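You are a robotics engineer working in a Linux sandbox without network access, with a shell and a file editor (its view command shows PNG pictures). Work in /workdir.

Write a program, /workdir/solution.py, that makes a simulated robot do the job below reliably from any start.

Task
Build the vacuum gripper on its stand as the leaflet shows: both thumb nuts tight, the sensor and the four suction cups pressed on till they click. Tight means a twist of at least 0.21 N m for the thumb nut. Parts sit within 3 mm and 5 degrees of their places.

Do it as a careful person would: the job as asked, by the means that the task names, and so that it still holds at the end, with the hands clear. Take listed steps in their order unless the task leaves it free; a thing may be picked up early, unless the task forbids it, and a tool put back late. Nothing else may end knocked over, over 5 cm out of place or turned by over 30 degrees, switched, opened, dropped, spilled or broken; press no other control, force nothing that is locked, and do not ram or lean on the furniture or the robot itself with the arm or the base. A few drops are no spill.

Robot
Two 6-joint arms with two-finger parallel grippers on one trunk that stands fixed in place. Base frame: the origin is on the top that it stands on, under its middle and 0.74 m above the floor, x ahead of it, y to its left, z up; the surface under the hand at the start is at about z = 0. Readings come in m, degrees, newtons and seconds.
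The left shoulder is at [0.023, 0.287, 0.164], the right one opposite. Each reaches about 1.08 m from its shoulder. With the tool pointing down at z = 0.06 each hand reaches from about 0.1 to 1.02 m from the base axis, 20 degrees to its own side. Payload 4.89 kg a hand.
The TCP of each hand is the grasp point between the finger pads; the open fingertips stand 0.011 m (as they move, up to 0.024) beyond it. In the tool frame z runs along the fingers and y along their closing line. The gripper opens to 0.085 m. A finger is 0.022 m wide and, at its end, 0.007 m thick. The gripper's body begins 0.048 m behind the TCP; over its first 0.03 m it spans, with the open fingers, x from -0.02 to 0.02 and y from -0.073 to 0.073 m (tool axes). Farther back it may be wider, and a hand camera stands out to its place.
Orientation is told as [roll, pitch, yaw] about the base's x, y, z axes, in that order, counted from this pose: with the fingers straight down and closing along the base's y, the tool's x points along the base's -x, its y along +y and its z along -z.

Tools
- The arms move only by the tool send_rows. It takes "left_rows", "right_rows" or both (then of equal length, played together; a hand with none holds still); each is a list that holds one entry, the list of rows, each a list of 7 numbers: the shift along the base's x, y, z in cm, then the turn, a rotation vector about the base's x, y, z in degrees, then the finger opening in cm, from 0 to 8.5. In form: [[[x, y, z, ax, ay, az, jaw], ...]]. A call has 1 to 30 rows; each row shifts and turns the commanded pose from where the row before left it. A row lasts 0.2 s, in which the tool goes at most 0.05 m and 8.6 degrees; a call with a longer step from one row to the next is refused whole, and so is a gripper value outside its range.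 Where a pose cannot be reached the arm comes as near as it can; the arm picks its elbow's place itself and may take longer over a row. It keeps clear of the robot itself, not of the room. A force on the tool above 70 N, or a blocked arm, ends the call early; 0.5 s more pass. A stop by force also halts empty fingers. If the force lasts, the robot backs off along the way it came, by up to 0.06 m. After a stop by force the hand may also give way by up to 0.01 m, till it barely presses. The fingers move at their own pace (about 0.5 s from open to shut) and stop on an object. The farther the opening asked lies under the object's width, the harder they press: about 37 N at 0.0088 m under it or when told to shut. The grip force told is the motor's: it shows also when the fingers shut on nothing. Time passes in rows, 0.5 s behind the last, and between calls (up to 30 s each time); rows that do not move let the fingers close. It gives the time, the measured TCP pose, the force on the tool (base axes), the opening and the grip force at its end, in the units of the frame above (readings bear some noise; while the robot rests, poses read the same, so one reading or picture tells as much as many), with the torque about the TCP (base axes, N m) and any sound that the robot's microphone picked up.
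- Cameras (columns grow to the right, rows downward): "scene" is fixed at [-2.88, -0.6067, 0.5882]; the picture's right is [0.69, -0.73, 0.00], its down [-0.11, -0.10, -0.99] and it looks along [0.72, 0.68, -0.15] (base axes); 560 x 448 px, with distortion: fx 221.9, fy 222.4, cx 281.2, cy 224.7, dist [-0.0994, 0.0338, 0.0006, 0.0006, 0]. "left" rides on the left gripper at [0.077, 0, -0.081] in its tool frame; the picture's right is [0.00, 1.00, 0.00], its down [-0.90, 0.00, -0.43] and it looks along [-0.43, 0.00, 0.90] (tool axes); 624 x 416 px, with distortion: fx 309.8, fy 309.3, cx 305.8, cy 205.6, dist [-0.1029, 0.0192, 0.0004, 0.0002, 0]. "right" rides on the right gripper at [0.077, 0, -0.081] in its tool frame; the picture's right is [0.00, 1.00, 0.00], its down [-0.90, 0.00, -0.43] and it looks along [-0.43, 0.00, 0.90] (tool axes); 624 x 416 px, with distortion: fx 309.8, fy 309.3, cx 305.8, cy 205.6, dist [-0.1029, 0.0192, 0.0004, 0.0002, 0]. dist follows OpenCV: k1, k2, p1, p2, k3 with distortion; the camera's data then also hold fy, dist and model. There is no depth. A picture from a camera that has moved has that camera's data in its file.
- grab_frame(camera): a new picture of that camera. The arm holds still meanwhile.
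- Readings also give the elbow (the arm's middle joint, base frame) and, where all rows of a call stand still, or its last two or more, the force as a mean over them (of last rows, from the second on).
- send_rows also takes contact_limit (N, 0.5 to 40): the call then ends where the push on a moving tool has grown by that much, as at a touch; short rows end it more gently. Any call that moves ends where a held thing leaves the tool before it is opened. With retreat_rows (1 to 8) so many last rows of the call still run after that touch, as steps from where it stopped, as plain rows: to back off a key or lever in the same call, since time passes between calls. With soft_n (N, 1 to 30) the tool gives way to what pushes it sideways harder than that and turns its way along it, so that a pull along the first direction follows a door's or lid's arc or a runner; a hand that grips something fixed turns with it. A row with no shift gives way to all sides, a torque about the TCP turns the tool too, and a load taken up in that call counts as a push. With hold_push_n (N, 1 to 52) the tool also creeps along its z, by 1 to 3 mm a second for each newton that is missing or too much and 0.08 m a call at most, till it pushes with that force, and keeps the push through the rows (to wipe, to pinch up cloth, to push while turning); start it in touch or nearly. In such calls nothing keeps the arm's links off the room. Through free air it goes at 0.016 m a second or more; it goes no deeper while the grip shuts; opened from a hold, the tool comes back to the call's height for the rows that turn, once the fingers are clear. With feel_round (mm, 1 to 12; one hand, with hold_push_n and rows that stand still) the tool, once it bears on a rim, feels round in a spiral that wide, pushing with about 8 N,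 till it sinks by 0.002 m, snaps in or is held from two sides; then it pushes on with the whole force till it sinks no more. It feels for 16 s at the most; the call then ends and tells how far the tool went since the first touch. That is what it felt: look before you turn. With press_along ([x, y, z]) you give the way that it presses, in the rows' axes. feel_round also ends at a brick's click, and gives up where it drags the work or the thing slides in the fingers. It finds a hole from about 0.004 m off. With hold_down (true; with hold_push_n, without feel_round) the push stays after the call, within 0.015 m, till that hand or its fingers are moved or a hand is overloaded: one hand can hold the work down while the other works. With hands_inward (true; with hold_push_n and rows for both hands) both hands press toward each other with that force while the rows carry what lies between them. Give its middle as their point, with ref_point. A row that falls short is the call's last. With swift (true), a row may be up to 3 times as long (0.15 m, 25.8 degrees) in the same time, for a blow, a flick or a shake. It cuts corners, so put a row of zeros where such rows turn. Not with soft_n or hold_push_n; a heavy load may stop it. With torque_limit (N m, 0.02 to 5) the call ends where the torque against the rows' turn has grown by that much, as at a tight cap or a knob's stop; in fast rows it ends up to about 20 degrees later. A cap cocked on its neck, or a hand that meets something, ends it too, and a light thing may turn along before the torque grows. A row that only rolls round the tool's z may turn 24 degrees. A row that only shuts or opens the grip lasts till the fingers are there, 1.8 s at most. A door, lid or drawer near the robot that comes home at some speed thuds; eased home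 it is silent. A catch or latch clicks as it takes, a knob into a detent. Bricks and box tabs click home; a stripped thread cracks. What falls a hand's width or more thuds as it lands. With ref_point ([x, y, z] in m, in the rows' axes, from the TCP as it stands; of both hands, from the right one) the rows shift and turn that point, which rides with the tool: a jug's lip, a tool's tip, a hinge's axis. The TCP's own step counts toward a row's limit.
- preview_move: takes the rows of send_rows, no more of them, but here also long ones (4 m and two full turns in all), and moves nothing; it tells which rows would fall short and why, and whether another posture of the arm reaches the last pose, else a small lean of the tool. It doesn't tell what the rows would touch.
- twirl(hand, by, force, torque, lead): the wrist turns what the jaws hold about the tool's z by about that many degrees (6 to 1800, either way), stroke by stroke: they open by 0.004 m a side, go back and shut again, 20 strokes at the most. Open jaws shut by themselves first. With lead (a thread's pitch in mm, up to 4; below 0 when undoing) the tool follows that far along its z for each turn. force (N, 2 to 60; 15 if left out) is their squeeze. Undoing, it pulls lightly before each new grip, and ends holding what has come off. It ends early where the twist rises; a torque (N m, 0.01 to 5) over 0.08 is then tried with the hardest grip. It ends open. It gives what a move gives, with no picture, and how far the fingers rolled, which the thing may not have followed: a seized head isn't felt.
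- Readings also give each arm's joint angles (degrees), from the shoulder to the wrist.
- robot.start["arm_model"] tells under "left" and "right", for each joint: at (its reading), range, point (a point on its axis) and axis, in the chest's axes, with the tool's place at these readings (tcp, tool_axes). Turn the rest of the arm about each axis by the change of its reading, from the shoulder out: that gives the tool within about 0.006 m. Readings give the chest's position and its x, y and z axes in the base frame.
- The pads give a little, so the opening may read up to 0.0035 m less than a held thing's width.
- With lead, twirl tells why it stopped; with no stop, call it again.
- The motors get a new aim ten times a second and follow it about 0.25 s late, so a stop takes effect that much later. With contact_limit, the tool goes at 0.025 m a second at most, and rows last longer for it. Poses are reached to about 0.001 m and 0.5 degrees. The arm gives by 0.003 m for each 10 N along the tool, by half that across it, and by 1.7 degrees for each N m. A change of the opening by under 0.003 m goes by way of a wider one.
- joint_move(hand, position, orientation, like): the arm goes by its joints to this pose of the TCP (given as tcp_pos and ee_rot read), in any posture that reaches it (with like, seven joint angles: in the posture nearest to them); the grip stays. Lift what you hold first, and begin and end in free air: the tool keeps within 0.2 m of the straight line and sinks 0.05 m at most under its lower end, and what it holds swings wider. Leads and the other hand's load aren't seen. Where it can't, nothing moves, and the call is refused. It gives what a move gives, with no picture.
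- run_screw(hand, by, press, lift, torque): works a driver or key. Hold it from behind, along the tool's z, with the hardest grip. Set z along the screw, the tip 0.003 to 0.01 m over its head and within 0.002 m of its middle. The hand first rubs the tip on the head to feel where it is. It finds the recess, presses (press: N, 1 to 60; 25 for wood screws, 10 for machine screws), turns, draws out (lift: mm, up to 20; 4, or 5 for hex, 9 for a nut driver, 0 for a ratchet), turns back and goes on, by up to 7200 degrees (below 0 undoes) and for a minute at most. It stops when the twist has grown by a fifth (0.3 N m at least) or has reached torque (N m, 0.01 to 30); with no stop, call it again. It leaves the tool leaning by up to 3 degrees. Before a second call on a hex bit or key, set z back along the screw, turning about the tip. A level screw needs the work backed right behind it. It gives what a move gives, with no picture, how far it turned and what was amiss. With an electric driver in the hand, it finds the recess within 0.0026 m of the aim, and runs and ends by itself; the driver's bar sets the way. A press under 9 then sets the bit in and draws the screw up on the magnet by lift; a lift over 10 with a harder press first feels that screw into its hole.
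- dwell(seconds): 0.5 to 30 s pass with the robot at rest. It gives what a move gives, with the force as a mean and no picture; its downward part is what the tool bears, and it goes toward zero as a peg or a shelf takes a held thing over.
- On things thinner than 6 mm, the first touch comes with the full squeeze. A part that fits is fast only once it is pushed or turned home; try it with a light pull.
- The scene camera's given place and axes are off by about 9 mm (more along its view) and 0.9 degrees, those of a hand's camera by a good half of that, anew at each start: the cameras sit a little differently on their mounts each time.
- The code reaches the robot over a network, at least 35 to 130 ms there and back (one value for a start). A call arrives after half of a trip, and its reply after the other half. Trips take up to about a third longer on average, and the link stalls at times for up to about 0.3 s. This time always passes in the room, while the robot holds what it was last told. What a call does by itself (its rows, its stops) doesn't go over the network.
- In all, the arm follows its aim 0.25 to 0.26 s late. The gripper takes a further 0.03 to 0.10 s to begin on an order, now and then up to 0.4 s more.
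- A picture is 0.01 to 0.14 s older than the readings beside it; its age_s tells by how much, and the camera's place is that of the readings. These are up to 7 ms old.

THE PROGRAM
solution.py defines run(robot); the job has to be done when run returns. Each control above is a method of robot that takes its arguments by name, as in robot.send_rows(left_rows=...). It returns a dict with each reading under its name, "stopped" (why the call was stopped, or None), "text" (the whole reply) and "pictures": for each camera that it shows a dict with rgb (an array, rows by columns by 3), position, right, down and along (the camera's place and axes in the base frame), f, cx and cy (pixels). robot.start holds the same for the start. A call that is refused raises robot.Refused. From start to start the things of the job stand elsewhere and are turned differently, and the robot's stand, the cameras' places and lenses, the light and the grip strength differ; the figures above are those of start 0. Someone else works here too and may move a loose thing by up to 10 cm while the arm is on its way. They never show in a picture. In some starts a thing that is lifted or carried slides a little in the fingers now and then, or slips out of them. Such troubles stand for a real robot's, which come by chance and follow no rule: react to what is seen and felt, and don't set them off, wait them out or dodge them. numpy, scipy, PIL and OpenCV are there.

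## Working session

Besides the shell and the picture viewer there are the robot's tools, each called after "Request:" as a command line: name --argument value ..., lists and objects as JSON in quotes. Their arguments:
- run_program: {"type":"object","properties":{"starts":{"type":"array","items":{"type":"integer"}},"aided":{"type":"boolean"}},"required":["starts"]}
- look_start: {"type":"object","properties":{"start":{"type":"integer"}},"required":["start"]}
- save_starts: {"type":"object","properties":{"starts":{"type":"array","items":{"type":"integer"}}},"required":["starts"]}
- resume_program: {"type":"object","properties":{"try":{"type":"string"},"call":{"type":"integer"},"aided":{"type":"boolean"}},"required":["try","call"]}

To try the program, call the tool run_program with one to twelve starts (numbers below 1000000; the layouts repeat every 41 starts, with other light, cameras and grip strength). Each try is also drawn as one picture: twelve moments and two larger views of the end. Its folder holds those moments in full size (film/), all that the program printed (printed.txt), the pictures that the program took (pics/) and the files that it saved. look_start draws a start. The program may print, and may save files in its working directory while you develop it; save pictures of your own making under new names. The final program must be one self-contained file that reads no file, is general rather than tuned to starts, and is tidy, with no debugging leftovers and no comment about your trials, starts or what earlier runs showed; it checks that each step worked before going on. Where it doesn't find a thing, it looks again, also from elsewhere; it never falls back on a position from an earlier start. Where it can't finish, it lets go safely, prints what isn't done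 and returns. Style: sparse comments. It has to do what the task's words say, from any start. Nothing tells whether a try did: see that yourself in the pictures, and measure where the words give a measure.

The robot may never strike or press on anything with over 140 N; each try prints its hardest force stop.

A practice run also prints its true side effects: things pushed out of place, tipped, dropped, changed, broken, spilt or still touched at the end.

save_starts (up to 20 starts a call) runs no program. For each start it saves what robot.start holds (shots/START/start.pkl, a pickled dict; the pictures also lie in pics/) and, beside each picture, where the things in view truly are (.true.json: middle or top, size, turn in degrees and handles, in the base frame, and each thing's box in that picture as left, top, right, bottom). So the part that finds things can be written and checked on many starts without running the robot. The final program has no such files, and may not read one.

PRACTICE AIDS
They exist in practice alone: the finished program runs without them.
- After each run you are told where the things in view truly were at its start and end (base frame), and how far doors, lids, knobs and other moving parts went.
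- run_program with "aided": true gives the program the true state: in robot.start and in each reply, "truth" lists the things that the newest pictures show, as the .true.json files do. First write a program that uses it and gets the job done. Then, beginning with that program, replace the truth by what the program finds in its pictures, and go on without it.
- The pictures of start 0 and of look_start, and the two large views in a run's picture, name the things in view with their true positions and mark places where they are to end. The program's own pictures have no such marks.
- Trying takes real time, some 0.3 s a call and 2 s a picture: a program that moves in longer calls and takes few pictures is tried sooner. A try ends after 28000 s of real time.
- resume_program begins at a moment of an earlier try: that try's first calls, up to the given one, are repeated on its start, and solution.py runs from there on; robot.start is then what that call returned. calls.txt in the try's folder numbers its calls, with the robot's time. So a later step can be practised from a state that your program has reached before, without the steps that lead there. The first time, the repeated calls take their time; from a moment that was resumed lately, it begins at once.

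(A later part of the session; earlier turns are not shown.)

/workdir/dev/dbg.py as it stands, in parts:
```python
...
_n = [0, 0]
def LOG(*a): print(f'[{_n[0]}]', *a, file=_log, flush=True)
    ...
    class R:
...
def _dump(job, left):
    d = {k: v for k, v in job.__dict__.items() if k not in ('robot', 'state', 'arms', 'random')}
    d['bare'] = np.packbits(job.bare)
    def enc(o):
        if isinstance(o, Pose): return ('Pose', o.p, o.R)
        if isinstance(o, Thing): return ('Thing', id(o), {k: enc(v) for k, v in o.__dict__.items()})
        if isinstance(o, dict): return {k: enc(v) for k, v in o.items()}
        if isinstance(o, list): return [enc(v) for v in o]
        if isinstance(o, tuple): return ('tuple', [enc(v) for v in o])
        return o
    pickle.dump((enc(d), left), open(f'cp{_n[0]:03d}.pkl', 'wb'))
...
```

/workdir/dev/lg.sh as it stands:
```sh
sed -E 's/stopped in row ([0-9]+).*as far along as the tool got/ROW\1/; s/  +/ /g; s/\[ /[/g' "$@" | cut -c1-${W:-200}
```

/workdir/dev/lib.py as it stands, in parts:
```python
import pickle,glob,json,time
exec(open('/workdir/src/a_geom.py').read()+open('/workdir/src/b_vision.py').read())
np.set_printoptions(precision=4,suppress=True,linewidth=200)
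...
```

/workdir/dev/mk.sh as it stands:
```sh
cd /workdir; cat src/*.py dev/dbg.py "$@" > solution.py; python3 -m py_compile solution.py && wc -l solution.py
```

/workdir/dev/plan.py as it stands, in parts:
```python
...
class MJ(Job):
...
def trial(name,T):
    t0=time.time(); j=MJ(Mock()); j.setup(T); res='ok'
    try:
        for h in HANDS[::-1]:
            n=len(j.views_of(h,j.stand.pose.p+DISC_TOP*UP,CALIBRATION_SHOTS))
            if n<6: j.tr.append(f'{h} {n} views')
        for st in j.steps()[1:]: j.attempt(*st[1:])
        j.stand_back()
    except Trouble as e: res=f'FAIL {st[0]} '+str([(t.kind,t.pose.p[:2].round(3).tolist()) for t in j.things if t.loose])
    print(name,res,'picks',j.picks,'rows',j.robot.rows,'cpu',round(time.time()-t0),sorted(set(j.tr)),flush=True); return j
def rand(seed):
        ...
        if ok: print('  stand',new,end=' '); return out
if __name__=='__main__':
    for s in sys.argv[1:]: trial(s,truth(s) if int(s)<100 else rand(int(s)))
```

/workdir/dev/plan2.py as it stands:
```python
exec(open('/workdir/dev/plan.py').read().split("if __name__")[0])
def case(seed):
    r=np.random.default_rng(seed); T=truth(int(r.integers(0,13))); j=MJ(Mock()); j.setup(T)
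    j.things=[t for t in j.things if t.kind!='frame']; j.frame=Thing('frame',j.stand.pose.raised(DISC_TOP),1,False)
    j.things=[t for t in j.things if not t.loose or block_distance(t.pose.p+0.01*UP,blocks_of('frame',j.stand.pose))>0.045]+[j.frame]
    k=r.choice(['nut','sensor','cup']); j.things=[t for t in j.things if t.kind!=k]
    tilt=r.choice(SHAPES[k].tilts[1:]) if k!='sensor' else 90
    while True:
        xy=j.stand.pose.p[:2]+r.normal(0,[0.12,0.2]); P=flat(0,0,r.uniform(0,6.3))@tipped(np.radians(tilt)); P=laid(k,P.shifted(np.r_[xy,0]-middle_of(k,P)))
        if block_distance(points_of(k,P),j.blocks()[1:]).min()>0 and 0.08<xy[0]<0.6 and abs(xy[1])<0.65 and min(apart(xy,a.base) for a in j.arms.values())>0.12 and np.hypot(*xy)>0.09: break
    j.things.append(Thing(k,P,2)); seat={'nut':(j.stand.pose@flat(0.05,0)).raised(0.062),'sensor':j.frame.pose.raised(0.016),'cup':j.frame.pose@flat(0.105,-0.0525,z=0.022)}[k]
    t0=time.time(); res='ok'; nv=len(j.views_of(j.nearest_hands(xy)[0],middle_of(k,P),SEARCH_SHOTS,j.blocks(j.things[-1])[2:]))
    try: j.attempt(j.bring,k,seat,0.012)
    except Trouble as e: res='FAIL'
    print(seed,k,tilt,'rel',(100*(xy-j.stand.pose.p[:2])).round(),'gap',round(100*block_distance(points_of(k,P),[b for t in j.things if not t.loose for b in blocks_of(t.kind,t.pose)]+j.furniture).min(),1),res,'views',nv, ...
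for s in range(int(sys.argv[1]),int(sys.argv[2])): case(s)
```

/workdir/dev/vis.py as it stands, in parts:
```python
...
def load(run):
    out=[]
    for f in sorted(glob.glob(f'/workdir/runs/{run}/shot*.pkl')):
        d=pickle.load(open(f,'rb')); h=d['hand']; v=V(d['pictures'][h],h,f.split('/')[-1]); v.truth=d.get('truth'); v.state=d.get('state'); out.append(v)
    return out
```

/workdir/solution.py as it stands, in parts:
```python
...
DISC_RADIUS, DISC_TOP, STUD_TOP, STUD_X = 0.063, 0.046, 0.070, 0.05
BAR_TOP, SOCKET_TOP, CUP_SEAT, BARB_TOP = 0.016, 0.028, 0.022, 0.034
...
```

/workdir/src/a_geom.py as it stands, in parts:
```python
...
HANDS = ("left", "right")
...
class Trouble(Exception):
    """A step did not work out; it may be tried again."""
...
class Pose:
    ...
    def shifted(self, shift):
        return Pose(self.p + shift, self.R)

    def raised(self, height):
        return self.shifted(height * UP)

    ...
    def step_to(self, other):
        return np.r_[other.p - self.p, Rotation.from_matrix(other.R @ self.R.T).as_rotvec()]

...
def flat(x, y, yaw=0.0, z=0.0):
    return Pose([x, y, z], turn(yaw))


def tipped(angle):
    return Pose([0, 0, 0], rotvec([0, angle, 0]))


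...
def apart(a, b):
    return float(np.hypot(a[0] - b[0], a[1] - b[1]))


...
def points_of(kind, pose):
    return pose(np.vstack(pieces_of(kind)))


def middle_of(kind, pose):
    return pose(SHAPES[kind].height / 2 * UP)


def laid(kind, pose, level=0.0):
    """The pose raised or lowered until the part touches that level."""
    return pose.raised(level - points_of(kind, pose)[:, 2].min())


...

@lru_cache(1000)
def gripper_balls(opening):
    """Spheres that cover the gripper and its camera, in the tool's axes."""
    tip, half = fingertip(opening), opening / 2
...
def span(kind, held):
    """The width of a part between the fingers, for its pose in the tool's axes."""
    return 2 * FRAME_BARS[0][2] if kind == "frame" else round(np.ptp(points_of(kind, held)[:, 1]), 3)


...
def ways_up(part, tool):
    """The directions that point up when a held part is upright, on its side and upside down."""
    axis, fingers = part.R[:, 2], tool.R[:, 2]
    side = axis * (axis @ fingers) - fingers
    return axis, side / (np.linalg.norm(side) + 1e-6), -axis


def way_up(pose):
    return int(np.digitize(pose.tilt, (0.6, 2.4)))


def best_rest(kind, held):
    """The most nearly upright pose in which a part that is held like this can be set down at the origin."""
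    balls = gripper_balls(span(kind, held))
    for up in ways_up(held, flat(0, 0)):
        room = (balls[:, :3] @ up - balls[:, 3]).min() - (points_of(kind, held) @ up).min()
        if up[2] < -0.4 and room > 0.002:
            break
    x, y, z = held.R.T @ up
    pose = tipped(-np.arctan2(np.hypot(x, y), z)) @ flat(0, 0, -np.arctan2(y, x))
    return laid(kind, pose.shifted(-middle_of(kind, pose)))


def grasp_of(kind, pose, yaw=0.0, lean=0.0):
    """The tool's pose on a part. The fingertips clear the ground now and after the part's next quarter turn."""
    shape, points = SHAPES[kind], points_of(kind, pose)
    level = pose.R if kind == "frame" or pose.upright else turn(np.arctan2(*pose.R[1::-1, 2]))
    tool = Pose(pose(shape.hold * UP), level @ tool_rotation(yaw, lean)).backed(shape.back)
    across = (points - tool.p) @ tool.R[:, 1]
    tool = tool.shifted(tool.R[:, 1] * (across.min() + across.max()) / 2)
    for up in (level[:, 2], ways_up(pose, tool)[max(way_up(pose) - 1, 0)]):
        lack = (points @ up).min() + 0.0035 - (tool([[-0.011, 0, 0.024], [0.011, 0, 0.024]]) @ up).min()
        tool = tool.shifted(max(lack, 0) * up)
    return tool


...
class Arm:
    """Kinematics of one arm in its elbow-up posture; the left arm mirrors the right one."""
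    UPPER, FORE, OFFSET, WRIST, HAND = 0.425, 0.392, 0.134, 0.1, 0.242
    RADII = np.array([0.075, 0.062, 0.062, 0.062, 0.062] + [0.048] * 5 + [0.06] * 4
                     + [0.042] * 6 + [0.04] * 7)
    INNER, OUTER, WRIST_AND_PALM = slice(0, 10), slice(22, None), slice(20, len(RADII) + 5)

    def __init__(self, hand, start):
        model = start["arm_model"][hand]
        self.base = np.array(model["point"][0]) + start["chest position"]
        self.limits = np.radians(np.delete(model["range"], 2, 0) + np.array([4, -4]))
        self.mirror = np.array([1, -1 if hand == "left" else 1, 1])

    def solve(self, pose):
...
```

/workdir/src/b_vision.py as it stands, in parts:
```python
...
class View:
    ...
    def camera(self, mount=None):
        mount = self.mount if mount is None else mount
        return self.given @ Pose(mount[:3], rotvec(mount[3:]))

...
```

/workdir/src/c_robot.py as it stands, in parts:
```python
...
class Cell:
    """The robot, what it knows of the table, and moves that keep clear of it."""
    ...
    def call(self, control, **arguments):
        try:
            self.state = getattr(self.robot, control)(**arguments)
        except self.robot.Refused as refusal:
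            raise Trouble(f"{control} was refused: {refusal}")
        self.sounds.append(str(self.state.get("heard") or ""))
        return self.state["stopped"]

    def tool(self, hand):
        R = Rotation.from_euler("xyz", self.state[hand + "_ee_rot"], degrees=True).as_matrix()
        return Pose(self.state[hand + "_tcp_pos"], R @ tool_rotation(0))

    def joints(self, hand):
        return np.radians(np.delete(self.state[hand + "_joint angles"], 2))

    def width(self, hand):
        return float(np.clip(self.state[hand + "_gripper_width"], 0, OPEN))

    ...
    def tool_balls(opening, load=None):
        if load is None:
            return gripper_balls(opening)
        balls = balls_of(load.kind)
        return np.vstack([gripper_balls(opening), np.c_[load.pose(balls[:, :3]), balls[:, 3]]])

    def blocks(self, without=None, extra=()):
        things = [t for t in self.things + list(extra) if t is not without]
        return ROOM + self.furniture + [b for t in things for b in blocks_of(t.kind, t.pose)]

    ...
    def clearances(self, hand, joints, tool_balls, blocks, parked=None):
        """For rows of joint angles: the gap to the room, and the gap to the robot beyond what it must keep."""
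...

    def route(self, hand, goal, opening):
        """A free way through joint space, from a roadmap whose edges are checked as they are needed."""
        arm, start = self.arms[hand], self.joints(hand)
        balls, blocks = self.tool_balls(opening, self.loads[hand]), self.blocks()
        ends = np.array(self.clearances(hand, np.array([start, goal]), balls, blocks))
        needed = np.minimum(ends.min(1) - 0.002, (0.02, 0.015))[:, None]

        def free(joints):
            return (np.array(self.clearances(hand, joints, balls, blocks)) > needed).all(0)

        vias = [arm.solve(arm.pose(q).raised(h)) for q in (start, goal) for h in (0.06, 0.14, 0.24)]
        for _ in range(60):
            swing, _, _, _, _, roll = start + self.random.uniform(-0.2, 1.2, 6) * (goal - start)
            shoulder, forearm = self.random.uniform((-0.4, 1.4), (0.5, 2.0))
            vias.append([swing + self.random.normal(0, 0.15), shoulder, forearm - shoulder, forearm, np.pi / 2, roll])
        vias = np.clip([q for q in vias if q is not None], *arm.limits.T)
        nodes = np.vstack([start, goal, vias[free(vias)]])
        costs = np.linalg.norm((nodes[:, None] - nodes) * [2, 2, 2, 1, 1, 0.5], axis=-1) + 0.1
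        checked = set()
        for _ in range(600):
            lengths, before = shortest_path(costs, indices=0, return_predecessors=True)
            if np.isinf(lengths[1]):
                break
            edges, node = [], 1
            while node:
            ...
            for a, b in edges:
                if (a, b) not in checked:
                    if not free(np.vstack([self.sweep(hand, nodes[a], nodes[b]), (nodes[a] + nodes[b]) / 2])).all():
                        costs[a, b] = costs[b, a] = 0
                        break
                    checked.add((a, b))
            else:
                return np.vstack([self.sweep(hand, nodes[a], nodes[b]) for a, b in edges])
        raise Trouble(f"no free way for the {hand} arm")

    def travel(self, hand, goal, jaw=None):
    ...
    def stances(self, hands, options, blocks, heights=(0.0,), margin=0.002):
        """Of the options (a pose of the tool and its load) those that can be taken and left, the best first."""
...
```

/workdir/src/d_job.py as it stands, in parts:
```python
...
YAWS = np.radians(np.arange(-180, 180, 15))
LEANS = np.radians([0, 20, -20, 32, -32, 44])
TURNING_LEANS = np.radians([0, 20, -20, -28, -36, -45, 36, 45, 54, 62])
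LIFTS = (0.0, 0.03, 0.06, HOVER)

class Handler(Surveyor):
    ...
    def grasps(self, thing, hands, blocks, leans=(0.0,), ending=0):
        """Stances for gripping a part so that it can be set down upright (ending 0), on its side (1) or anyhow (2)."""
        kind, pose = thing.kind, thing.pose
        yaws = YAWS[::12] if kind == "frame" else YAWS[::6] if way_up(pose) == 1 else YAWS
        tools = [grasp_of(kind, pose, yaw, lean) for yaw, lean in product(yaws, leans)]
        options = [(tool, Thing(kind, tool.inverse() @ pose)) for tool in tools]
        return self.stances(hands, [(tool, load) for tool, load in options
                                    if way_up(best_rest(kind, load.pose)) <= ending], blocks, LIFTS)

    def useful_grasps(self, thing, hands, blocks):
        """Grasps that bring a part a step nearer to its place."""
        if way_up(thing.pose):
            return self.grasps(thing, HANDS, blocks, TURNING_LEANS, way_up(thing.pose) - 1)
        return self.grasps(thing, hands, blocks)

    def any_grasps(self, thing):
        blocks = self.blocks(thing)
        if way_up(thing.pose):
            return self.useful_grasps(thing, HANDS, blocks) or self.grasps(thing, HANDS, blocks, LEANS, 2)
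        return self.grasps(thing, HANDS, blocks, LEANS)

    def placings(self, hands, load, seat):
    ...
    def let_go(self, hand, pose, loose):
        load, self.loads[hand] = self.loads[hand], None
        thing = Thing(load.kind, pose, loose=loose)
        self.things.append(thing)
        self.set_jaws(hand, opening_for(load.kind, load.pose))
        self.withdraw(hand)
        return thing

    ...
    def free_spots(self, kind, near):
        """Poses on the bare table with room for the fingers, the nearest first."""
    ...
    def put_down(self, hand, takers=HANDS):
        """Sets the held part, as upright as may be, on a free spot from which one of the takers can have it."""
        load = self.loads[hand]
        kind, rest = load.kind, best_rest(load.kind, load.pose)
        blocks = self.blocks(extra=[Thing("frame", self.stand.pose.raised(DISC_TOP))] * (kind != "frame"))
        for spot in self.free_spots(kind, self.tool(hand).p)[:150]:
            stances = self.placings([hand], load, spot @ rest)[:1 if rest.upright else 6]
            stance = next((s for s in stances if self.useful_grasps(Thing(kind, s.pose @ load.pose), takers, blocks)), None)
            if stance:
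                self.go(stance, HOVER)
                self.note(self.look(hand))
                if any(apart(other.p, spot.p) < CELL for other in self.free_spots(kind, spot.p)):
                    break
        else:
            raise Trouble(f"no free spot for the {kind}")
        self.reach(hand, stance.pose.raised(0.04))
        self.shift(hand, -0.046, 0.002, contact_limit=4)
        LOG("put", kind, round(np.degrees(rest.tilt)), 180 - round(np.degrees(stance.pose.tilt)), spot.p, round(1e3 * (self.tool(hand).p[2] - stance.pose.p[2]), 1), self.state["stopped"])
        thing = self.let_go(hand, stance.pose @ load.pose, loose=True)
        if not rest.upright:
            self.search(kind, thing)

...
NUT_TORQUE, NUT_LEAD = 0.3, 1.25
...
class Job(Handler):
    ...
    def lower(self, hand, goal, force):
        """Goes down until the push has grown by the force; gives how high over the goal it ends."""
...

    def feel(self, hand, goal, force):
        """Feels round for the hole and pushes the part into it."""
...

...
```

```bash
cd /workdir && python3 - <<'E'
p='src/a_geom.py'; s=open(p).read()
a=s.index('def best_rest('); b=s.index('def grasp_of(')
s=s[:a]+'''def rests(kind, held):
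    """The poses in which a part that is held like this can be set down at the origin, the most upright first."""
    balls = gripper_balls(span(kind, held))
    for up in ways_up(held, flat(0, 0)):
        room = balls[:, :3] @ up - balls[:, 3] - (points_of(kind, held) @ up).min()
        if up[2] < -0.45 and room.min() > 0.002 and room[:PALM].min() > 0.006:
            x, y, z = held.R.T @ up
            pose = tipped(-np.arctan2(np.hypot(x, y), z)) @ flat(0, 0, -np.arctan2(y, x))
            yield laid(kind, pose.shifted(-middle_of(kind, pose)))


'''+s[b:]
s=s.replace("slice(20, len(RADII) + 5)","slice(20, len(RADII) + PALM)")
s=s.replace('''@lru_cache(1000)
def gripper_balls(opening):
    """Spheres that cover the gripper and its camera, in the tool's axes."""''','''PALM = 5


@lru_cache(1000)
def gripper_balls(opening):
    """Spheres that cover the gripper, in the tool's axes; the first PALM of them its body and its camera."""''')
open(p,'w').write(s)
p='src/d_job.py'; s=open(p).read()
s=s.replace('''        return self.stances(hands, [(tool, load) for tool, load in options
                                    if way_up(best_rest(kind, load.pose)) <= ending], blocks, LIFTS)
''','''        return self.stances(hands, [(tool, load) for tool, load in options
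                                    if any(way_up(rest) <= ending for rest in rests(kind, load.pose))], blocks, LIFTS)
''')
s=s.replace('''        kind, rest = load.kind, best_rest(load.kind, load.pose)
''','''        kind = load.kind
''').replace('''        for spot in self.free_spots(kind, self.tool(hand).p)[:150]:
''','''        for rest, spot in product(rests(kind, load.pose), self.free_spots(kind, self.tool(hand).p)[:150]):
''')
open(p,'w').write(s)
p='dev/plan2.py'; s=open(p).read()
s=s.replace("def case(seed):","TRIES=2\ndef print(*a,**k):\n    if not str(a[0]).startswith('Trying'): __builtins__.print(*a,**k)\ndef case(seed):").replace("for s in range(int(sys.argv[1]),int(sys.argv[2])): case(s)","if __name__=='__main__':\n  for s in range(int(sys.argv[1]),int(sys.argv[2])): case(s)").replace("flush=True)","flush=True); return j")
open(p,'w').write(s)
E
cat > /tmp/d.py <<'E'
exec(open('/workdir/dev/plan2.py').read().replace("__name__=='__main__'","0"))
case(1);case(4)
TRIES=1
MJ.recover=lambda s:None
j=case(15)
for h in HANDS:
    print(h,np.degrees(j.joints(h)),j.tool(h).p,np.degrees(j.tool(h).tilt),j.loads[h], j.clearances(h,j.joints(h)[None],j.tool_balls(j.width(h),j.loads[h]),j.blocks()))
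print(j.stand.pose.p)
E
python3 /tmp/d.py
```

```text
1 sensor 90 rel [10.  7.] gap 2.8 ok views 4 picks 2 cpu 2 []
4 cup 180 rel [20. 13.] gap 2.5 ok views 3 picks 3 cpu 4 []
15 cup 180 rel [-6. 11.] gap 0.4 FAIL views 1 picks 1 cpu 6 []
left [109.231  -4.606 141.937 128.544 134.315 102.476] [-0.007  0.121  0.113] 135.00000000000003 <__main__.Thing object at 0x7ff66aba81a0> (array([0.063]), array([0.045]))
right [-110.  -12.   97.   85.   90.   -0.] [ 0.048 -0.844  0.372] 180.0 None (array([0.102]), array([0.247]))
[0.145 0.    0.   ]
```

```bash
cd /workdir && python3 - <<'E'
p='src/c_robot.py'; s=open(p).read()
s=s.replace('''    def route(self, hand, goal, opening):
        """A free way through joint space, from a roadmap whose edges are checked as they are needed."""
''','''    def route(self, hand, goal, opening, thorough=False):
        """A free way through joint space, from a roadmap whose edges are checked as they are needed."""
''')
s=s.replace('''        vias = np.clip([q for q in vias if q is not None], *arm.limits.T)
''','''        if thorough:
            vias += [q + self.random.normal(0, spread, 6) for q in (start, goal) for spread in np.linspace(0.1, 0.5, 50)]
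        vias = np.clip([q for q in vias if q is not None], *arm.limits.T)
''')
s=s.replace('''        raise Trouble(f"no free way for the {hand} arm")
''','''        if thorough:
            raise Trouble(f"no free way for the {hand} arm")
        return self.route(hand, goal, opening, thorough=True)
''')
open(p,'w').write(s)
E
(timeout 560 python3 dev/plan2.py 70 140 > /tmp/p1.txt 2>&1 &) ; timeout 560 python3 dev/plan2.py 15 70 > /tmp/p2.txt 2>&1; sleep 5; cat /tmp/p1.txt /tmp/p2.txt | grep -c ' ok '; cat /tmp/p1.txt /tmp/p2.txt | grep -v ' ok .*\[\]$'
```

```text
102
74 cup 84 rel [ 9. -5.] gap 0.6 FAIL views 4 picks 0 cpu 1 ['the cup cannot be reached']
78 sensor 90 rel [ 9. -7.] gap 1.4 FAIL views 4 picks 0 cpu 1 ['the sensor cannot be reached']
86 sensor 90 rel [-3. 13.] gap 2.3 FAIL views 4 picks 0 cpu 1 ['the sensor cannot be reached']
87 sensor 90 rel [-2. 10.] gap 0.3 FAIL views 1 picks 0 cpu 1 ['the sensor cannot be reached']
88 nut 180 rel [-13.   9.] gap 5.4 ok views 4 picks 3 cpu 29 ['no free way for the right arm']
117 cup 64 rel [-16.  31.] gap 19.1 FAIL views 2 picks 0 cpu 2 ['the cup cannot be reached']
120 cup 64 rel [  0. -14.] gap 1.4 FAIL views 4 picks 0 cpu 1 ['the cup cannot be reached']
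15 cup 180 rel [-6. 11.] gap 0.4 FAIL views 1 picks 1 cpu 22 ['no free way for the left arm']
28 cup 64 rel [-4. 14.] gap 1.1 FAIL views 4 picks 0 cpu 2 ['the cup cannot be reached']
34 nut 90 rel [  2. -12.] gap 1.6 FAIL views 3 picks 0 cpu 1 ['the nut cannot be reached']
46 cup 64 rel [-3. 15.] gap 0.6 FAIL views 4 picks 0 cpu 1 ['the cup cannot be reached']
52 sensor 90 rel [ 4. 13.] gap 2.3 FAIL views 3 picks 0 cpu 1 ['the sensor cannot be reached']
```

```bash
cd /workdir && python3 - <<'E'
p='src/d_job.py'; s=open(p).read()
s=s.replace('''            return self.useful_grasps(thing, HANDS, blocks) or self.grasps(thing, HANDS, blocks, LEANS, 2)
        return self.grasps(thing, HANDS, blocks, LEANS)
''','''            return self.useful_grasps(thing, HANDS, blocks) or self.grasps(thing, HANDS, blocks, LEANS, 2)
        return self.grasps(thing, HANDS, blocks, LEANS[:6]) or self.grasps(thing, HANDS, blocks, LEANS[6:])
''').replace('''LEANS = np.radians([0, 20, -20, 32, -32, 44])
TURNING_LEANS = np.radians([0, 20, -20, -28, -36, -45, 36, 45, 54, 62])
''','''LEANS = np.radians([0, 20, -20, 33, -29, 45, -37, -45, 54, 62])
''').replace('TURNING_LEANS','LEANS')
open(p,'w').write(s)
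E
cat > /tmp/d.py <<'E'
exec(open('/workdir/dev/plan2.py').read().replace("__name__=='__main__'","0"))
for s in (3,74,78,86,87,117,120,28,34,46,52): case(s)
E
python3 /tmp/d.py
```

```text
3 nut 90 rel [  5. -11.] gap 1.6 FAIL views 2 picks 0 cpu 1 ['the nut cannot be reached']
74 cup 84 rel [ 9. -5.] gap 0.6 FAIL views 4 picks 0 cpu 2 ['the cup cannot be reached']
78 sensor 90 rel [ 9. -7.] gap 1.4 FAIL views 4 picks 0 cpu 2 ['the sensor cannot be reached']
86 sensor 90 rel [-3. 13.] gap 2.3 FAIL views 4 picks 0 cpu 2 ['the sensor cannot be reached']
87 sensor 90 rel [-2. 10.] gap 0.3 FAIL views 1 picks 0 cpu 2 ['the sensor cannot be reached']
117 cup 64 rel [-16.  31.] gap 19.1 FAIL views 2 picks 0 cpu 2 ['the cup cannot be reached']
120 cup 64 rel [  0. -14.] gap 1.4 FAIL views 4 picks 0 cpu 1 ['the cup cannot be reached']
28 cup 64 rel [-4. 14.] gap 1.1 FAIL views 4 picks 0 cpu 1 ['the cup cannot be reached']
34 nut 90 rel [  2. -12.] gap 1.6 FAIL views 3 picks 0 cpu 2 ['the nut cannot be reached']
46 cup 64 rel [-3. 15.] gap 0.6 FAIL views 4 picks 0 cpu 1 ['the cup cannot be reached']
52 sensor 90 rel [ 4. 13.] gap 2.3 ok views 3 picks 3 cpu 3 []
```

```bash
cd /workdir && cat > dev/x_slip.py <<'E'

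_follow, _lal, _bring = Cell.follow, Job.look_at_load, Job.bring
DROP = dict(armed=False, rows=None, rng=None, done=set(), kinds=('nut', 'sensor', 'cup'))
def follow(self, hand, poses, jaw=None, rest=0, **o):
    n = DROP['rows']
    if n is not None and self.loads[hand] and len(poses) > 2 and not o:
        if n < len(poses) - 1:
            DROP['rows'] = None; load = self.loads[hand]
            steps = [a.step_to(b) for a, b in zip([self.tool(hand)] + poses, poses[:n + 2])] + [np.zeros(6)] * 4
            w = 100 * (span(load.kind, load.pose) + 0.016)
            rows = [[*map(float, np.r_[100 * s[:3], np.degrees(s[3:])]), w if n <= i < n + 4 else 0] for i, s in enumerate(steps)]
            for i in range(0, len(rows), 30): self.call('send_rows', **{hand + '_rows': [rows[i:i + 30]]})
            LOG('DROP', load.kind, self.tool(hand).p)
            return _follow(self, hand, [], rest=3)
        DROP['rows'] -= len(poses)
    return _follow(self, hand, poses, jaw, rest, **o)
def lal(self, hand):
    if DROP['armed']:
        DROP['armed'] = False
        DROP['rng'] = DROP['rng'] or np.random.default_rng(int(1e5 * abs(self.mounts['left']).sum()))
        DROP['rows'] = int(DROP['rng'].integers(3, 20))
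    else: DROP['rows'] = None
    return _lal(self, hand)
def bring(self, kind, seat, entry):
    key = (kind, *seat.p.round(2))
    if key not in DROP['done'] and kind in DROP['kinds']: DROP['done'].add(key); DROP['armed'] = True
    return _bring(self, kind, seat, entry)
Cell.follow, Job.look_at_load, Job.bring = follow, lal, bring
_examine = Job.examine
def examine(self, kind, point, former=None):
    r = _examine(self, kind, point, former)
    T = pickle.load(open(f'v{_n[0]:03d}.pkl', 'rb'))['truth'] or [] if r[0] else []
    LOG('   truth', [(t['centre'], t['tilt'], t['yaw']) for t in T if kind in t['name'] and 'rest' not in t['name'] and apart(t['centre'], point) < 0.2])
    return r
Job.examine = examine
E
cat > dev/x_nonut.py <<'E'

def screw_nut(self, x):
    seat = (self.stand.pose @ flat(x, 0)).raised(DISC_TOP + BAR_TOP)
    hand, goal = self.bring("nut", seat, STUD_TOP - DISC_TOP - BAR_TOP)
    self.lower(hand, goal, 4); self.feel(hand, goal, 10)
    LOG('twirl', self.call("twirl", hand=hand, by=360, force=15, lead=NUT_LEAD, torque=NUT_TORQUE))
    self.let_go(hand, seat.raised(0.007), loose=False)
Job.screw_nut = screw_nut
E
sh dev/mk.sh dev/x_slip.py dev/x_nonut.py
```

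```text
1719 solution.py
```

Request:
run_program --starts '[0,1,4,8]' --aided true

```text
start 0: the program crashed; ended at 214 s after 110 calls; force stops 0; side effects: none; picture: runs/023_start0/film.png
truly, at the start (base frame, m): gripper frame middle [0.353, 0.29, 0.017], turned 106.0 degrees; carton sensor middle [0.447, -0.182, 0.019], turned 107.0 degrees; suction cup middle [0.442, -0.288, 0.021], turned -164.0 degrees; suction cup middle [0.417, 0.077, 0.021], turned -119.0 degrees; leaflet middle [0.59, 0.177, 0.133], turned -90.0 degrees; parts bin middle [0.625, -0.31, 0.038], turned -92.0 degrees; parts bin middle [0.625, -0.45, 0.038], turned -87.0 degrees
truly, at the end (base frame, m): gripper frame middle [0.244, 0.15, 0.063], turned 90.0 degrees; suction cup middle [0.417, 0.077, 0.021], turned -119.0 degrees; suction cup middle [0.2, -0.054, 0.021], turned -41.0 degrees; leaflet middle [0.59, 0.177, 0.133], turned -90.0 degrees
Traceback (most recent call last):
  File "solution.py", line 1604, in run
    CHECKPOINT(job, steps)
    ~~~~~~~~~~^^^^^^^^^^^^
  File "solution.py", line 1671, in CHECKPOINT
    _dump(job, len(steps))
    ~~~~~^^^^^^^^^^^^^^^^^
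  File "solution.py", line 1666, in _dump
    pickle.dump((enc(d), left), open(f'cp{_n[0]:03d}.pkl', 'wb'))
    ~~~~~~~~~~~^^^^^^^^^^^^^^^^^^^^^^^^^^^^^^^^^^^^^^^^^^^^^^^^^^
_pickle.PicklingError: Can't pickle <class '<run_path>.View'>: import of module '<run_path>' failed

start 1: the program crashed; ended at 171 s after 92 calls; force stops 0; side effects: none; picture: runs/023_start1/film.png
truly, at the start (base frame, m): gripper frame middle [0.338, 0.276, 0.017], turned 87.0 degrees; carton sensor middle [0.304, -0.132, 0.019], turned 99.0 degrees; suction cup middle [0.055, -0.219, 0.021], turned 132.0 degrees; suction cup middle [0.292, -0.464, 0.021], turned -139.0 degrees; suction cup middle [0.181, -0.047, 0.021], turned -113.0 degrees; suction cup middle [0.424, -0.163, 0.021], turned -82.0 degrees; leaflet middle [0.63, 0.125, 0.133], turned -83.0 degrees; sensor rest middle [0.4, -0.26, 0.007], turned -90.0 degrees; parts bin middle [0.675, -0.46, 0.038], turned -92.0 degrees; parts bin middle [0.675, -0.6, 0.038], turned -87.0 degrees
truly, at the end (base frame, m): gripper frame middle [0.295, 0.0, 0.063], turned 90.0 degrees; suction cup middle [0.055, -0.219, 0.021], turned 132.0 degrees; suction cup middle [0.292, -0.464, 0.021], turned -139.0 degrees; suction cup middle [0.181, -0.047, 0.021], turned -113.0 degrees; suction cup middle [0.424, -0.163, 0.021], turned -82.0 degrees; sensor rest middle [0.4, -0.26, 0.007], turned -90.0 degrees; leaflet middle [0.63, 0.125, 0.133], turned -83.0 degrees
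Traceback (most recent call last):
  File "solution.py", line 1604, in run
    CHECKPOINT(job, steps)
    ~~~~~~~~~~^^^^^^^^^^^^
  File "solution.py", line 1671, in CHECKPOINT
    _dump(job, len(steps))
    ~~~~~^^^^^^^^^^^^^^^^^
  File "solution.py", line 1666, in _dump
    pickle.dump((enc(d), left), open(f'cp{_n[0]:03d}.pkl', 'wb'))
    ~~~~~~~~~~~^^^^^^^^^^^^^^^^^^^^^^^^^^^^^^^^^^^^^^^^^^^^^^^^^^
_pickle.PicklingError: Can't pickle <class '<run_path>.View'>: import of module '<run_path>' failed

start 4: the program crashed; ended at 192 s after 107 calls; force stops 0; side effects: none; picture: runs/023_start4/film.png
truly, at the start (base frame, m): gripper frame middle [0.282, 0.282, 0.017], turned 12.0 degrees; thumb nut middle [0.447, -0.334, 0.01], turned -51.0 degrees; thumb nut middle [0.238, -0.359, 0.01], turned -173.0 degrees; carton sensor middle [0.222, -0.461, 0.019], turned 113.0 degrees; suction cup middle [0.351, -0.11, 0.021], turned -124.0 degrees; suction cup middle [0.168, -0.296, 0.021], turned 156.0 degrees; suction cup middle [0.374, 0.128, 0.021], turned 143.0 degrees; suction cup middle [0.426, -0.004, 0.021], turned 160.0 degrees; leaflet middle [0.61, -0.071, 0.133], turned -81.0 degrees; sensor rest middle [0.4, -0.26, 0.007], turned -90.0 degrees; parts bin middle [0.675, -0.46, 0.038], turned -92.0 degrees
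truly, at the end (base frame, m): gripper frame middle [0.294, 0.0, 0.063], turned 90.0 degrees; thumb nut middle [0.447, -0.334, 0.01], turned -51.0 degrees; thumb nut middle [0.238, -0.359, 0.01], turned -173.0 degrees; carton sensor middle [0.222, -0.461, 0.019], turned 113.0 degrees; suction cup middle [0.297, -0.213, 0.021], turned 161.0 degrees; suction cup middle [0.168, -0.296, 0.021], turned 156.0 degrees; suction cup middle [0.488, 0.234, 0.021], turned 135.0 degrees; suction cup middle [0.426, -0.004, 0.021], turned 160.0 degrees; leaflet middle [0.61, -0.071, 0.133], turned -81.0 degrees; sensor rest middle [0.4, -0.26, 0.007], turned -90.0 degrees
Traceback (most recent call last):
  File "solution.py", line 1604, in run
    CHECKPOINT(job, steps)
    ~~~~~~~~~~^^^^^^^^^^^^
  File "solution.py", line 1671, in CHECKPOINT
    _dump(job, len(steps))
    ~~~~~^^^^^^^^^^^^^^^^^
  File "solution.py", line 1666, in _dump
    pickle.dump((enc(d), left), open(f'cp{_n[0]:03d}.pkl', 'wb'))
    ~~~~~~~~~~~^^^^^^^^^^^^^^^^^^^^^^^^^^^^^^^^^^^^^^^^^^^^^^^^^^
_pickle.PicklingError: Can't pickle <class '<run_path>.View'>: import of module '<run_path>' failed

start 8: the program crashed; ended at 163 s after 92 calls; force stops 0; side effects: none; picture: runs/023_start8/film.png
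truly, at the start (base frame, m): gripper frame middle [0.226, 0.186, 0.017], turned -28.0 degrees; thumb nut middle [0.235, -0.211, 0.01], turned -100.0 degrees; thumb nut middle [0.437, -0.104, 0.01], turned 177.0 degrees; carton sensor middle [0.306, -0.296, 0.019], turned -109.0 degrees; suction cup middle [0.147, -0.127, 0.021], turned 20.0 degrees; suction cup middle [0.416, -0.202, 0.021], turned 127.0 degrees; suction cup middle [0.309, -0.439, 0.021], turned 132.0 degrees; sensor rest middle [0.4, -0.36, 0.007], turned -90.0 degrees; parts bin middle [0.675, -0.56, 0.038], turned -92.0 degrees; leaflet middle [0.666, -0.056, 0.133], turned -92.0 degrees; parts bin middle [0.675, -0.7, 0.038], turned -87.0 degrees
truly, at the end (base frame, m): gripper frame middle [0.295, -0.1, 0.063], turned -90.0 degrees; thumb nut middle [0.456, -0.276, 0.01], turned -69.0 degrees; thumb nut middle [0.437, -0.104, 0.01], turned 177.0 degrees; suction cup middle [0.147, -0.127, 0.021], turned 20.0 degrees; suction cup middle [0.416, -0.202, 0.021], turned 127.0 degrees; suction cup middle [0.309, -0.439, 0.021], turned 132.0 degrees; sensor rest middle [0.4, -0.36, 0.007], turned -90.0 degrees; leaflet middle [0.666, -0.056, 0.133], turned -92.0 degrees
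Traceback (most recent call last):
  File "solution.py", line 1604, in run
    CHECKPOINT(job, steps)
    ~~~~~~~~~~^^^^^^^^^^^^
  File "solution.py", line 1671, in CHECKPOINT
    _dump(job, len(steps))
    ~~~~~^^^^^^^^^^^^^^^^^
  File "solution.py", line 1666, in _dump
    pickle.dump((enc(d), left), open(f'cp{_n[0]:03d}.pkl', 'wb'))
    ~~~~~~~~~~~^^^^^^^^^^^^^^^^^^^^^^^^^^^^^^^^^^^^^^^^^^^^^^^^^^
_pickle.PicklingError: Can't pickle <class '<run_path>.View'>: import of module '<run_path>' failed
```

```bash
cd /workdir && sed -i "s/('robot', 'state', 'arms', 'random')/('robot', 'state', 'arms', 'random', 'first_sight')/" dev/dbg.py && cat >> dev/dbg.py <<'E'
_run = run
def run(robot):
    try: _run(robot)
    except Exception as e:
        import traceback; LOG('CRASH', traceback.format_exc()); print('CRASH', repr(e))
E
sh dev/mk.sh dev/x_slip.py dev/x_nonut.py; W=130 sh dev/lg.sh runs/023_start4/log.txt
```

```text
1724 solution.py
[0] STEP finding the stand and the parts 0.0 []
[34] calibrated right 6 [0.2941 -0.0001 0. ] 89.98171102395729 0.9139763249932742 [0.0015 -0.0007 0.0101 -0.0001 0.0019 0.0067]
[53] calibrated left 6 [0.2944 -0.0002 0. ] 89.98993071195608 0.8431292862585724 [-0.0012 0.0013 -0.0027 0.0101 -0.0015 0.0066]
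[53] STEP the frame 87.9 [('f', 28, 28), ('c', 37, 13), ('c', 43, -1), ('c', 17, -30), ('n', 24, -36), ('n', 45, -33), ('c', 35, -
[55] measure cup [0.3721 0.1276 0. ] [0.3726 0.1278 0. ] 0.8 True
[57] measure cup [0.3726 0.1278 0. ] [0.3727 0.1279 0. ] 0.86 True
[60] picked cup left 0.0446 0.046 0
[66] put cup 0 0 [0.488 0.234 0. ] -0.0 ROW23
[71] measure cup [0.3518 -0.1102 0. ] [0.3499 -0.1102 0. ] 0.82 True
[73] measure cup [0.3499 -0.1102 0. ] [0.3498 -0.1106 0. ] 0.67 True
[76] picked cup right 0.0452 0.046 0
[82] put cup 0 0 [0.296 -0.214 0. ] 0.0 ROW24
[87] measure frame [0.28 0.282 0. ] [0.2807 0.2813 0. ] 0.75 True
[89] measure frame [0.2807 0.2813 0. ] [0.2811 0.2814 0. ] 0.86 True
[92] picked frame right 0.034 0.034 0
[97] grip frame 0.0 0.79
[105] over [-0.3 -0.5 -0. 0.1 0. -0.2] [1.4, 0.2, -5.1] ROW2 ['']
[107] STEP thumb nut 1 192.1 [('c', 43, -1), ('c', 17, -30), ('n', 24, -36), ('n', 45, -33), ('s', 22, -46), ('c', 49, 23), ('c', 
```

Request:
run_program --starts '[0,1,4,8]' --aided true

```text
start 0: the program ran to its end; ended at 1230 s after 716 calls; force stops 0; side effects: vg sensor is still touched; picture: runs/024_start0/film.png
truly, at the start (base frame, m): gripper frame middle [0.353, 0.29, 0.017], turned 106.0 degrees; carton sensor middle [0.447, -0.182, 0.019], turned 107.0 degrees; suction cup middle [0.442, -0.288, 0.021], turned -164.0 degrees; suction cup middle [0.417, 0.077, 0.021], turned -119.0 degrees; leaflet middle [0.59, 0.177, 0.133], turned -90.0 degrees; parts bin middle [0.625, -0.31, 0.038], turned -92.0 degrees; parts bin middle [0.625, -0.45, 0.038], turned -87.0 degrees
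truly, at the end (base frame, m): gripper frame middle [0.245, 0.15, 0.063], turned 90.0 degrees; carton sensor middle [0.393, 0.171, 0.147], turned -145.0 degrees; suction cup middle [0.417, 0.077, 0.021], turned -119.0 degrees; leaflet middle [0.59, 0.177, 0.133], turned -90.0 degrees
Trying again: the nut slipped out of the fingers.
Trying again: the nut slipped out of the fingers.
Trying again: the sensor slipped out of the fingers.
Trying again: the sensor cannot be gripped as it is needed.
Trying again: the sensor cannot be gripped as it is needed.
Trying again: no free spot for the sensor.
Trying again: no free spot for the sensor.
Trying again: no free spot for the sensor.
Trying again: no free spot for the sensor.
Trying again: no free spot for the sensor.
Trying again: no free spot for the sensor.
Stopped: no free spot for the sensor. Not done: the sensor, suction cup 1, suction cup 2, suction cup 3, suction cup 4, the last look.

start 1: the program ran to its end; ended at 940 s after 511 calls; force stops 0; side effects: none; picture: runs/024_start1/film.png
truly, at the start (base frame, m): gripper frame middle [0.338, 0.276, 0.017], turned 87.0 degrees; carton sensor middle [0.304, -0.132, 0.019], turned 99.0 degrees; suction cup middle [0.055, -0.219, 0.021], turned 132.0 degrees; suction cup middle [0.292, -0.464, 0.021], turned -139.0 degrees; suction cup middle [0.181, -0.047, 0.021], turned -113.0 degrees; suction cup middle [0.424, -0.163, 0.021], turned -82.0 degrees; leaflet middle [0.63, 0.125, 0.133], turned -83.0 degrees; sensor rest middle [0.4, -0.26, 0.007], turned -90.0 degrees; parts bin middle [0.675, -0.46, 0.038], turned -92.0 degrees; parts bin middle [0.675, -0.6, 0.038], turned -87.0 degrees
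truly, at the end (base frame, m): gripper frame middle [0.295, 0.0, 0.063], turned 90.0 degrees; thumb nut middle [0.295, -0.05, 0.078], turned 166.0 degrees; thumb nut middle [0.295, 0.05, 0.078], turned 106.0 degrees; carton sensor middle [0.295, 0.0, 0.081], turned 75.0 degrees; suction cup middle [0.055, -0.219, 0.021], turned 132.0 degrees; suction cup middle [0.292, -0.464, 0.021], turned -139.0 degrees; suction cup middle [0.181, -0.047, 0.021], turned -113.0 degrees; suction cup middle [0.347, -0.105, 0.09], turned -89.0 degrees; sensor rest middle [0.4, -0.26, 0.007], turned -90.0 degrees; leaflet middle [0.63, 0.125, 0.133], turned -83.0 degrees
Trying again: the nut slipped out of the fingers.
Trying again: the nut slipped out of the fingers.
Trying again: the sensor did not click home.
Trying again: the sensor did not click home.
Trying again: the cup slipped out of the fingers.
Trying again: the cup does not lie as it did.
Trying again: the cup does not lie as it did.
Trying again: the cup does not lie as it did.
Trying again: the cup does not lie as it did.
Trying again: the cup does not lie as it did.
Trying again: the cup does not lie as it did.
Trying again: the cup does not lie as it did.
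Trying again: the cup does not lie as it did.
Stopped: the cup does not lie as it did. Not done: suction cup 1, suction cup 2, suction cup 3, suction cup 4, the last look.

start 4: the program ran to its end; ended at 1077 s after 558 calls; force stops 0; side effects: none; picture: runs/024_start4/film.png
truly, at the start (base frame, m): gripper frame middle [0.282, 0.282, 0.017], turned 12.0 degrees; thumb nut middle [0.447, -0.334, 0.01], turned -51.0 degrees; thumb nut middle [0.238, -0.359, 0.01], turned -173.0 degrees; carton sensor middle [0.222, -0.461, 0.019], turned 113.0 degrees; suction cup middle [0.351, -0.11, 0.021], turned -124.0 degrees; suction cup middle [0.168, -0.296, 0.021], turned 156.0 degrees; suction cup middle [0.374, 0.128, 0.021], turned 143.0 degrees; suction cup middle [0.426, -0.004, 0.021], turned 160.0 degrees; leaflet middle [0.61, -0.071, 0.133], turned -81.0 degrees; sensor rest middle [0.4, -0.26, 0.007], turned -90.0 degrees; parts bin middle [0.675, -0.46, 0.038], turned -92.0 degrees
truly, at the end (base frame, m): gripper frame middle [0.295, 0.001, 0.063], turned 90.0 degrees; thumb nut middle [0.295, 0.05, 0.078], turned 136.0 degrees; thumb nut middle [0.295, -0.05, 0.078], turned 134.0 degrees; carton sensor middle [0.295, 0.001, 0.081], turned 151.0 degrees; suction cup middle [0.347, -0.104, 0.089], turned 141.0 degrees; suction cup middle [0.243, -0.105, 0.089], turned 75.0 degrees; suction cup middle [0.242, 0.105, 0.089], turned 33.0 degrees; suction cup middle [0.346, 0.106, 0.089], turned 176.0 degrees; leaflet middle [0.61, -0.071, 0.133], turned -81.0 degrees; sensor rest middle [0.4, -0.26, 0.007], turned -90.0 degrees
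Trying again: the nut slipped out of the fingers.
Trying again: the fingers did not close on the nut.
Trying again: the sensor did not click home.
Trying again: the cup slipped out of the fingers.
Trying again: the cup slipped out of the fingers.
Trying again: the cup slipped out of the fingers.
The vacuum gripper is built.

start 8: the program ran to its end; ended at 1279 s after 722 calls; force stops 0; side effects: none; picture: runs/024_start8/film.png
truly, at the start (base frame, m): gripper frame middle [0.226, 0.186, 0.017], turned -28.0 degrees; thumb nut middle [0.235, -0.211, 0.01], turned -100.0 degrees; thumb nut middle [0.437, -0.104, 0.01], turned 177.0 degrees; carton sensor middle [0.306, -0.296, 0.019], turned -109.0 degrees; suction cup middle [0.147, -0.127, 0.021], turned 20.0 degrees; suction cup middle [0.416, -0.202, 0.021], turned 127.0 degrees; suction cup middle [0.309, -0.439, 0.021], turned 132.0 degrees; sensor rest middle [0.4, -0.36, 0.007], turned -90.0 degrees; parts bin middle [0.675, -0.56, 0.038], turned -92.0 degrees; leaflet middle [0.666, -0.056, 0.133], turned -92.0 degrees; parts bin middle [0.675, -0.7, 0.038], turned -87.0 degrees
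truly, at the end (base frame, m): gripper frame middle [0.295, -0.101, 0.063], turned -89.0 degrees; thumb nut middle [0.295, -0.15, 0.078], turned -123.0 degrees; suction cup middle [0.222, -0.153, 0.025], turned 100.0 degrees; suction cup middle [0.348, -0.205, 0.089], turned 59.0 degrees; suction cup middle [0.241, 0.003, 0.089], turned -55.0 degrees; sensor rest middle [0.4, -0.36, 0.007], turned -90.0 degrees; leaflet middle [0.666, -0.056, 0.133], turned -92.0 degrees; parts bin middle [0.675, -0.7, 0.038], turned -87.0 degrees
Trying again: the nut slipped out of the fingers.
Trying again: the nut slipped out of the fingers.
Trying again: the nut does not lie as it did.
Trying again: the sensor slipped out of the fingers.
Trying again: the sensor did not click home.
Trying again: the cup does not lie as it did.
Trying again: the cup slipped out of the fingers.
Trying again: the cup slipped out of the fingers.
Trying again: the cup slipped out of the fingers.
Trying again: the cup slipped out of the fingers.
Trying again: the cup slipped out of the fingers.
Trying again: the cup slipped out of the fingers.
Trying again: the cup cannot be reached.
Trying again: the cup cannot be reached.
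Trying again: the cup cannot be reached.
Trying again: the cup cannot be reached.
Trying again: the cup cannot be reached.
Trying again: the cup cannot be reached.
Trying again: the cup cannot be reached.
Trying again: the cup cannot be reached.
Trying again: the cup cannot be reached.
Stopped: the cup cannot be reached. Not done: suction cup 4, the last look.
```

```bash
cd /workdir; W=150 sh dev/lg.sh runs/024_start0/log.txt | grep -v 'measure.*True\|calibr' | sed -n '8,100p'
```

```text
[100] grip frame 0.0 0.73
[108] over [-0.1 -0.1 0.1 0.2 0.3 -0.1] [0.2, 1.8, -4.9] ROW2 ['']
[110] STEP thumb nut 1 219.5 [('c', 42, 8), ('n', 8, -2), ('c', 44, -29), ('n', 27, -31), ('s', 45, -18), ('c', 20, -6), ('c', 39, -2)]
[118] picked nut left 0.0299 0.029 0
[120] DROP nut [0.2657 -0.309 0.1326]
[121] TROUBLE the nut slipped out of the fingers
[136] examine nut [0.2657 -0.309 0.0095] 3 [0.1874 -0.3417 0.0148] 90 23 0.5 True
[136] truth [([0.187, -0.342, 0.015], 90, -67.0)]
[146] picked nut right 0.0295 0.03 45
[152] put nut 0 45 [0.328 -0.278 0. ] 1.2 ROW22
[161] picked nut right 0.0291 0.029 0
[166] grip nut 0.0 0.71
[172] over [0.1 0.6 7.5 0.1 0.2 -0. ] [-1.4, 2.5, -0.2] ROW8 ['']
[173] ! None stopped in row 3 (right hand): it sank and bears again, or is held from two sides; the commanded pose is now the measured one
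[173] over [-0. 0.3 7.3 0.7 -0.1 -0.5] [-0.2, -0.2, -0.5] stopped in row 3 (right hand): it sank and bears again, or is held from two sides; the comma
[174] twirl None
[176] STEP thumb nut 2 368.3 [('c', 42, 8), ('n', 8, -2), ('c', 45, -29), ('s', 45, -18), ('c', 20, -6), ('c', 39, -2)]
[185] picked nut left 0.0296 0.03 33
[188] ! thud None
[188] DROP nut [0.2723 -0.1589 0.1273]
[189] TROUBLE the nut slipped out of the fingers
[208] examine nut [0.2723 -0.159 0.0095] 4 [0.243 -0.136 0.0095] 0 0 0.69 True
[208] truth [([0.242, -0.136, 0.01], 0, 7.0)]
[215] picked nut left 0.0298 0.03 0
[220] grip nut 0.0 0.7
[223] over [-0.2 -0. 8. 0.1 -0.2 -0.2] [-5.4, -2.3, -1.0] ROW5 ['']
[224] ! None stopped in row 3 (left hand): it sank and bears again, or is held from two sides; the commanded pose is now the measured one
[224] over [-0.2 -0.2 7.7 0.6 0.1 -1.4] [-0.7, -0.1, -0.2] stopped in row 3 (left hand): it sank and bears again, or is held from two sides; the comma
[225] twirl None
[227] STEP the sensor 493.3 [('c', 42, 8), ('c', 45, -29), ('s', 45, -18), ('c', 20, -6), ('c', 39, -2)]
[233] frame [0.0005 -0.0009 0. 0. 0. 0.0028] 0.7615327380952381
[242] picked sensor right 0.0245 0.025 0
[246] ! thud None
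[246] DROP sensor [0.2457 0.1509 0.1692]
[247] TROUBLE the sensor slipped out of the fingers
[266] examine sensor [0.2457 0.1509 0.079 ] 4 [0.2827 0.1149 0.065 ] 180 -14 -0.16 False
[266] truth [([0.34, 0.085, 0.013], 90, -124.0)]
[279] examine sensor [0.3328 0.0891 0.018 ] 4 [0.3398 0.0861 0.0125] 90 148 0.72 True
[279] truth [([0.34, 0.085, 0.013], 90, -124.0)]
[286] picked sensor right 0.0375 0.038 20
[292] put sensor 90 0 [0.392 0.17 0. ] -0.2 ROW23
[303] examine sensor [0.392 0.17 0.0125] 3 [0.3793 0.1643 0.0125] 90 124 0.7 True
[303] truth [([0.379, 0.163, 0.013], 90, -149.0)]
[311] picked sensor left 0.0254 0.025 0
[317] put sensor 90 0 [0.392 0.17 0. ] 0.2 ROW23
[331] examine sensor [0.392 0.17 0.0125] 4 [0.386 0.1657 0.0125] 90 126 0.72 True
[331] truth [([0.386, 0.165, 0.013], 90, 31.0)]
[338] picked sensor left 0.0248 0.025 0
[344] put sensor 90 0 [0.392 0.17 0. ] 0.0 ROW22
[358] examine sensor [0.392 0.17 0.0125] 4 [0.3917 0.1697 0.0125] 90 122 0.71 True
[358] truth [([0.392, 0.169, 0.013], 90, 30.0)]
[365] picked sensor left 0.025 0.025 0
[371] put sensor 90 0 [0.392 0.17 0. ] 0.0 ROW23
[385] examine sensor [0.392 0.17 0.0125] 4 [0.3947 0.172 0.0125] 90 124 0.71 True
[385] truth [([0.395, 0.171, 0.013], 90, 30.0)]
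[392] picked sensor left 0.0247 0.025 0
[398] put sensor 90 0 [0.392 0.17 0. ] -0.0 ROW23
[412] examine sensor [0.392 0.17 0.0125] 4 [0.3927 0.1693 0.0125] 90 124 0.72 True
[412] truth [([0.393, 0.169, 0.013], 90, 31.0)]
[412] TROUBLE the sensor cannot be gripped as it is needed
[425] picked sensor left 0.0249 0.025 0
[431] put sensor 90 0 [0.392 0.17 0. ] 0.1 ROW23
[445] examine sensor [0.392 0.17 0.0125] 4 [0.3933 0.1707 0.0125] 90 125 0.71 True
[445] truth [([0.393, 0.17, 0.013], 90, 31.0)]
[452] picked sensor left 0.0248 0.025 0
[458] put sensor 90 0 [0.392 0.17 0. ] -0.3 ROW23
[472] examine sensor [0.392 0.17 0.0125] 4 [0.3923 0.1713 0.0125] 90 125 0.72 True
[472] truth [([0.392, 0.171, 0.013], 90, 31.0)]
[479] picked sensor left 0.0247 0.025 0
[485] put sensor 90 0 [0.392 0.17 0. ] -0.2 ROW23
[499] examine sensor [0.392 0.17 0.0125] 4 [0.3957 0.1693 0.0125] 90 122 0.72 True
[499] truth [([0.395, 0.169, 0.013], 90, -150.0)]
[506] picked sensor left 0.0248 0.025 0
[512] put sensor 90 0 [0.392 0.17 0. ] -0.1 ROW23
[526] examine sensor [0.392 0.17 0.0125] 4 [0.3937 0.1703 0.0125] 90 124 0.71 True
[526] truth [([0.394, 0.17, 0.012], 90, -150.0)]
[533] picked sensor left 0.0249 0.025 0
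[539] put sensor 90 0 [0.392 0.17 0. ] 0.1 ROW23
[553] examine sensor [0.392 0.17 0.0125] 4 [0.3913 0.1693 0.0125] 90 123 0.71 True
[553] truth [([0.391, 0.169, 0.012], 90, -150.0)]
[553] TROUBLE the sensor cannot be gripped as it is needed
[566] picked sensor left 0.025 0.025 0
[572] put sensor 90 0 [0.392 0.17 0. ] -0.3 ROW23
[586] examine sensor [0.392 0.17 0.0125] 4 [0.3927 0.171 0.0125] 90 124 0.71 True
[586] truth [([0.392, 0.171, 0.012], 90, -149.0)]
[593] picked sensor left 0.0249 0.025 0
[599] put sensor 90 0 [0.392 0.17 0. ] -0.1 ROW23
[613] examine sensor [0.392 0.17 0.0125] 4 [0.391 0.1697 0.0125] 90 124 0.71 True
[613] truth [([0.391, 0.169, 0.012], 90, -150.0)]
[620] picked sensor left 0.0248 0.025 0
[626] put sensor 90 0 [0.392 0.17 0. ] 0.1 ROW23
[640] examine sensor [0.392 0.17 0.0125] 4 [0.393 0.1703 0.0125] 90 124 0.72 True
[640] truth [([0.393, 0.17, 0.012], 90, -150.0)]
```

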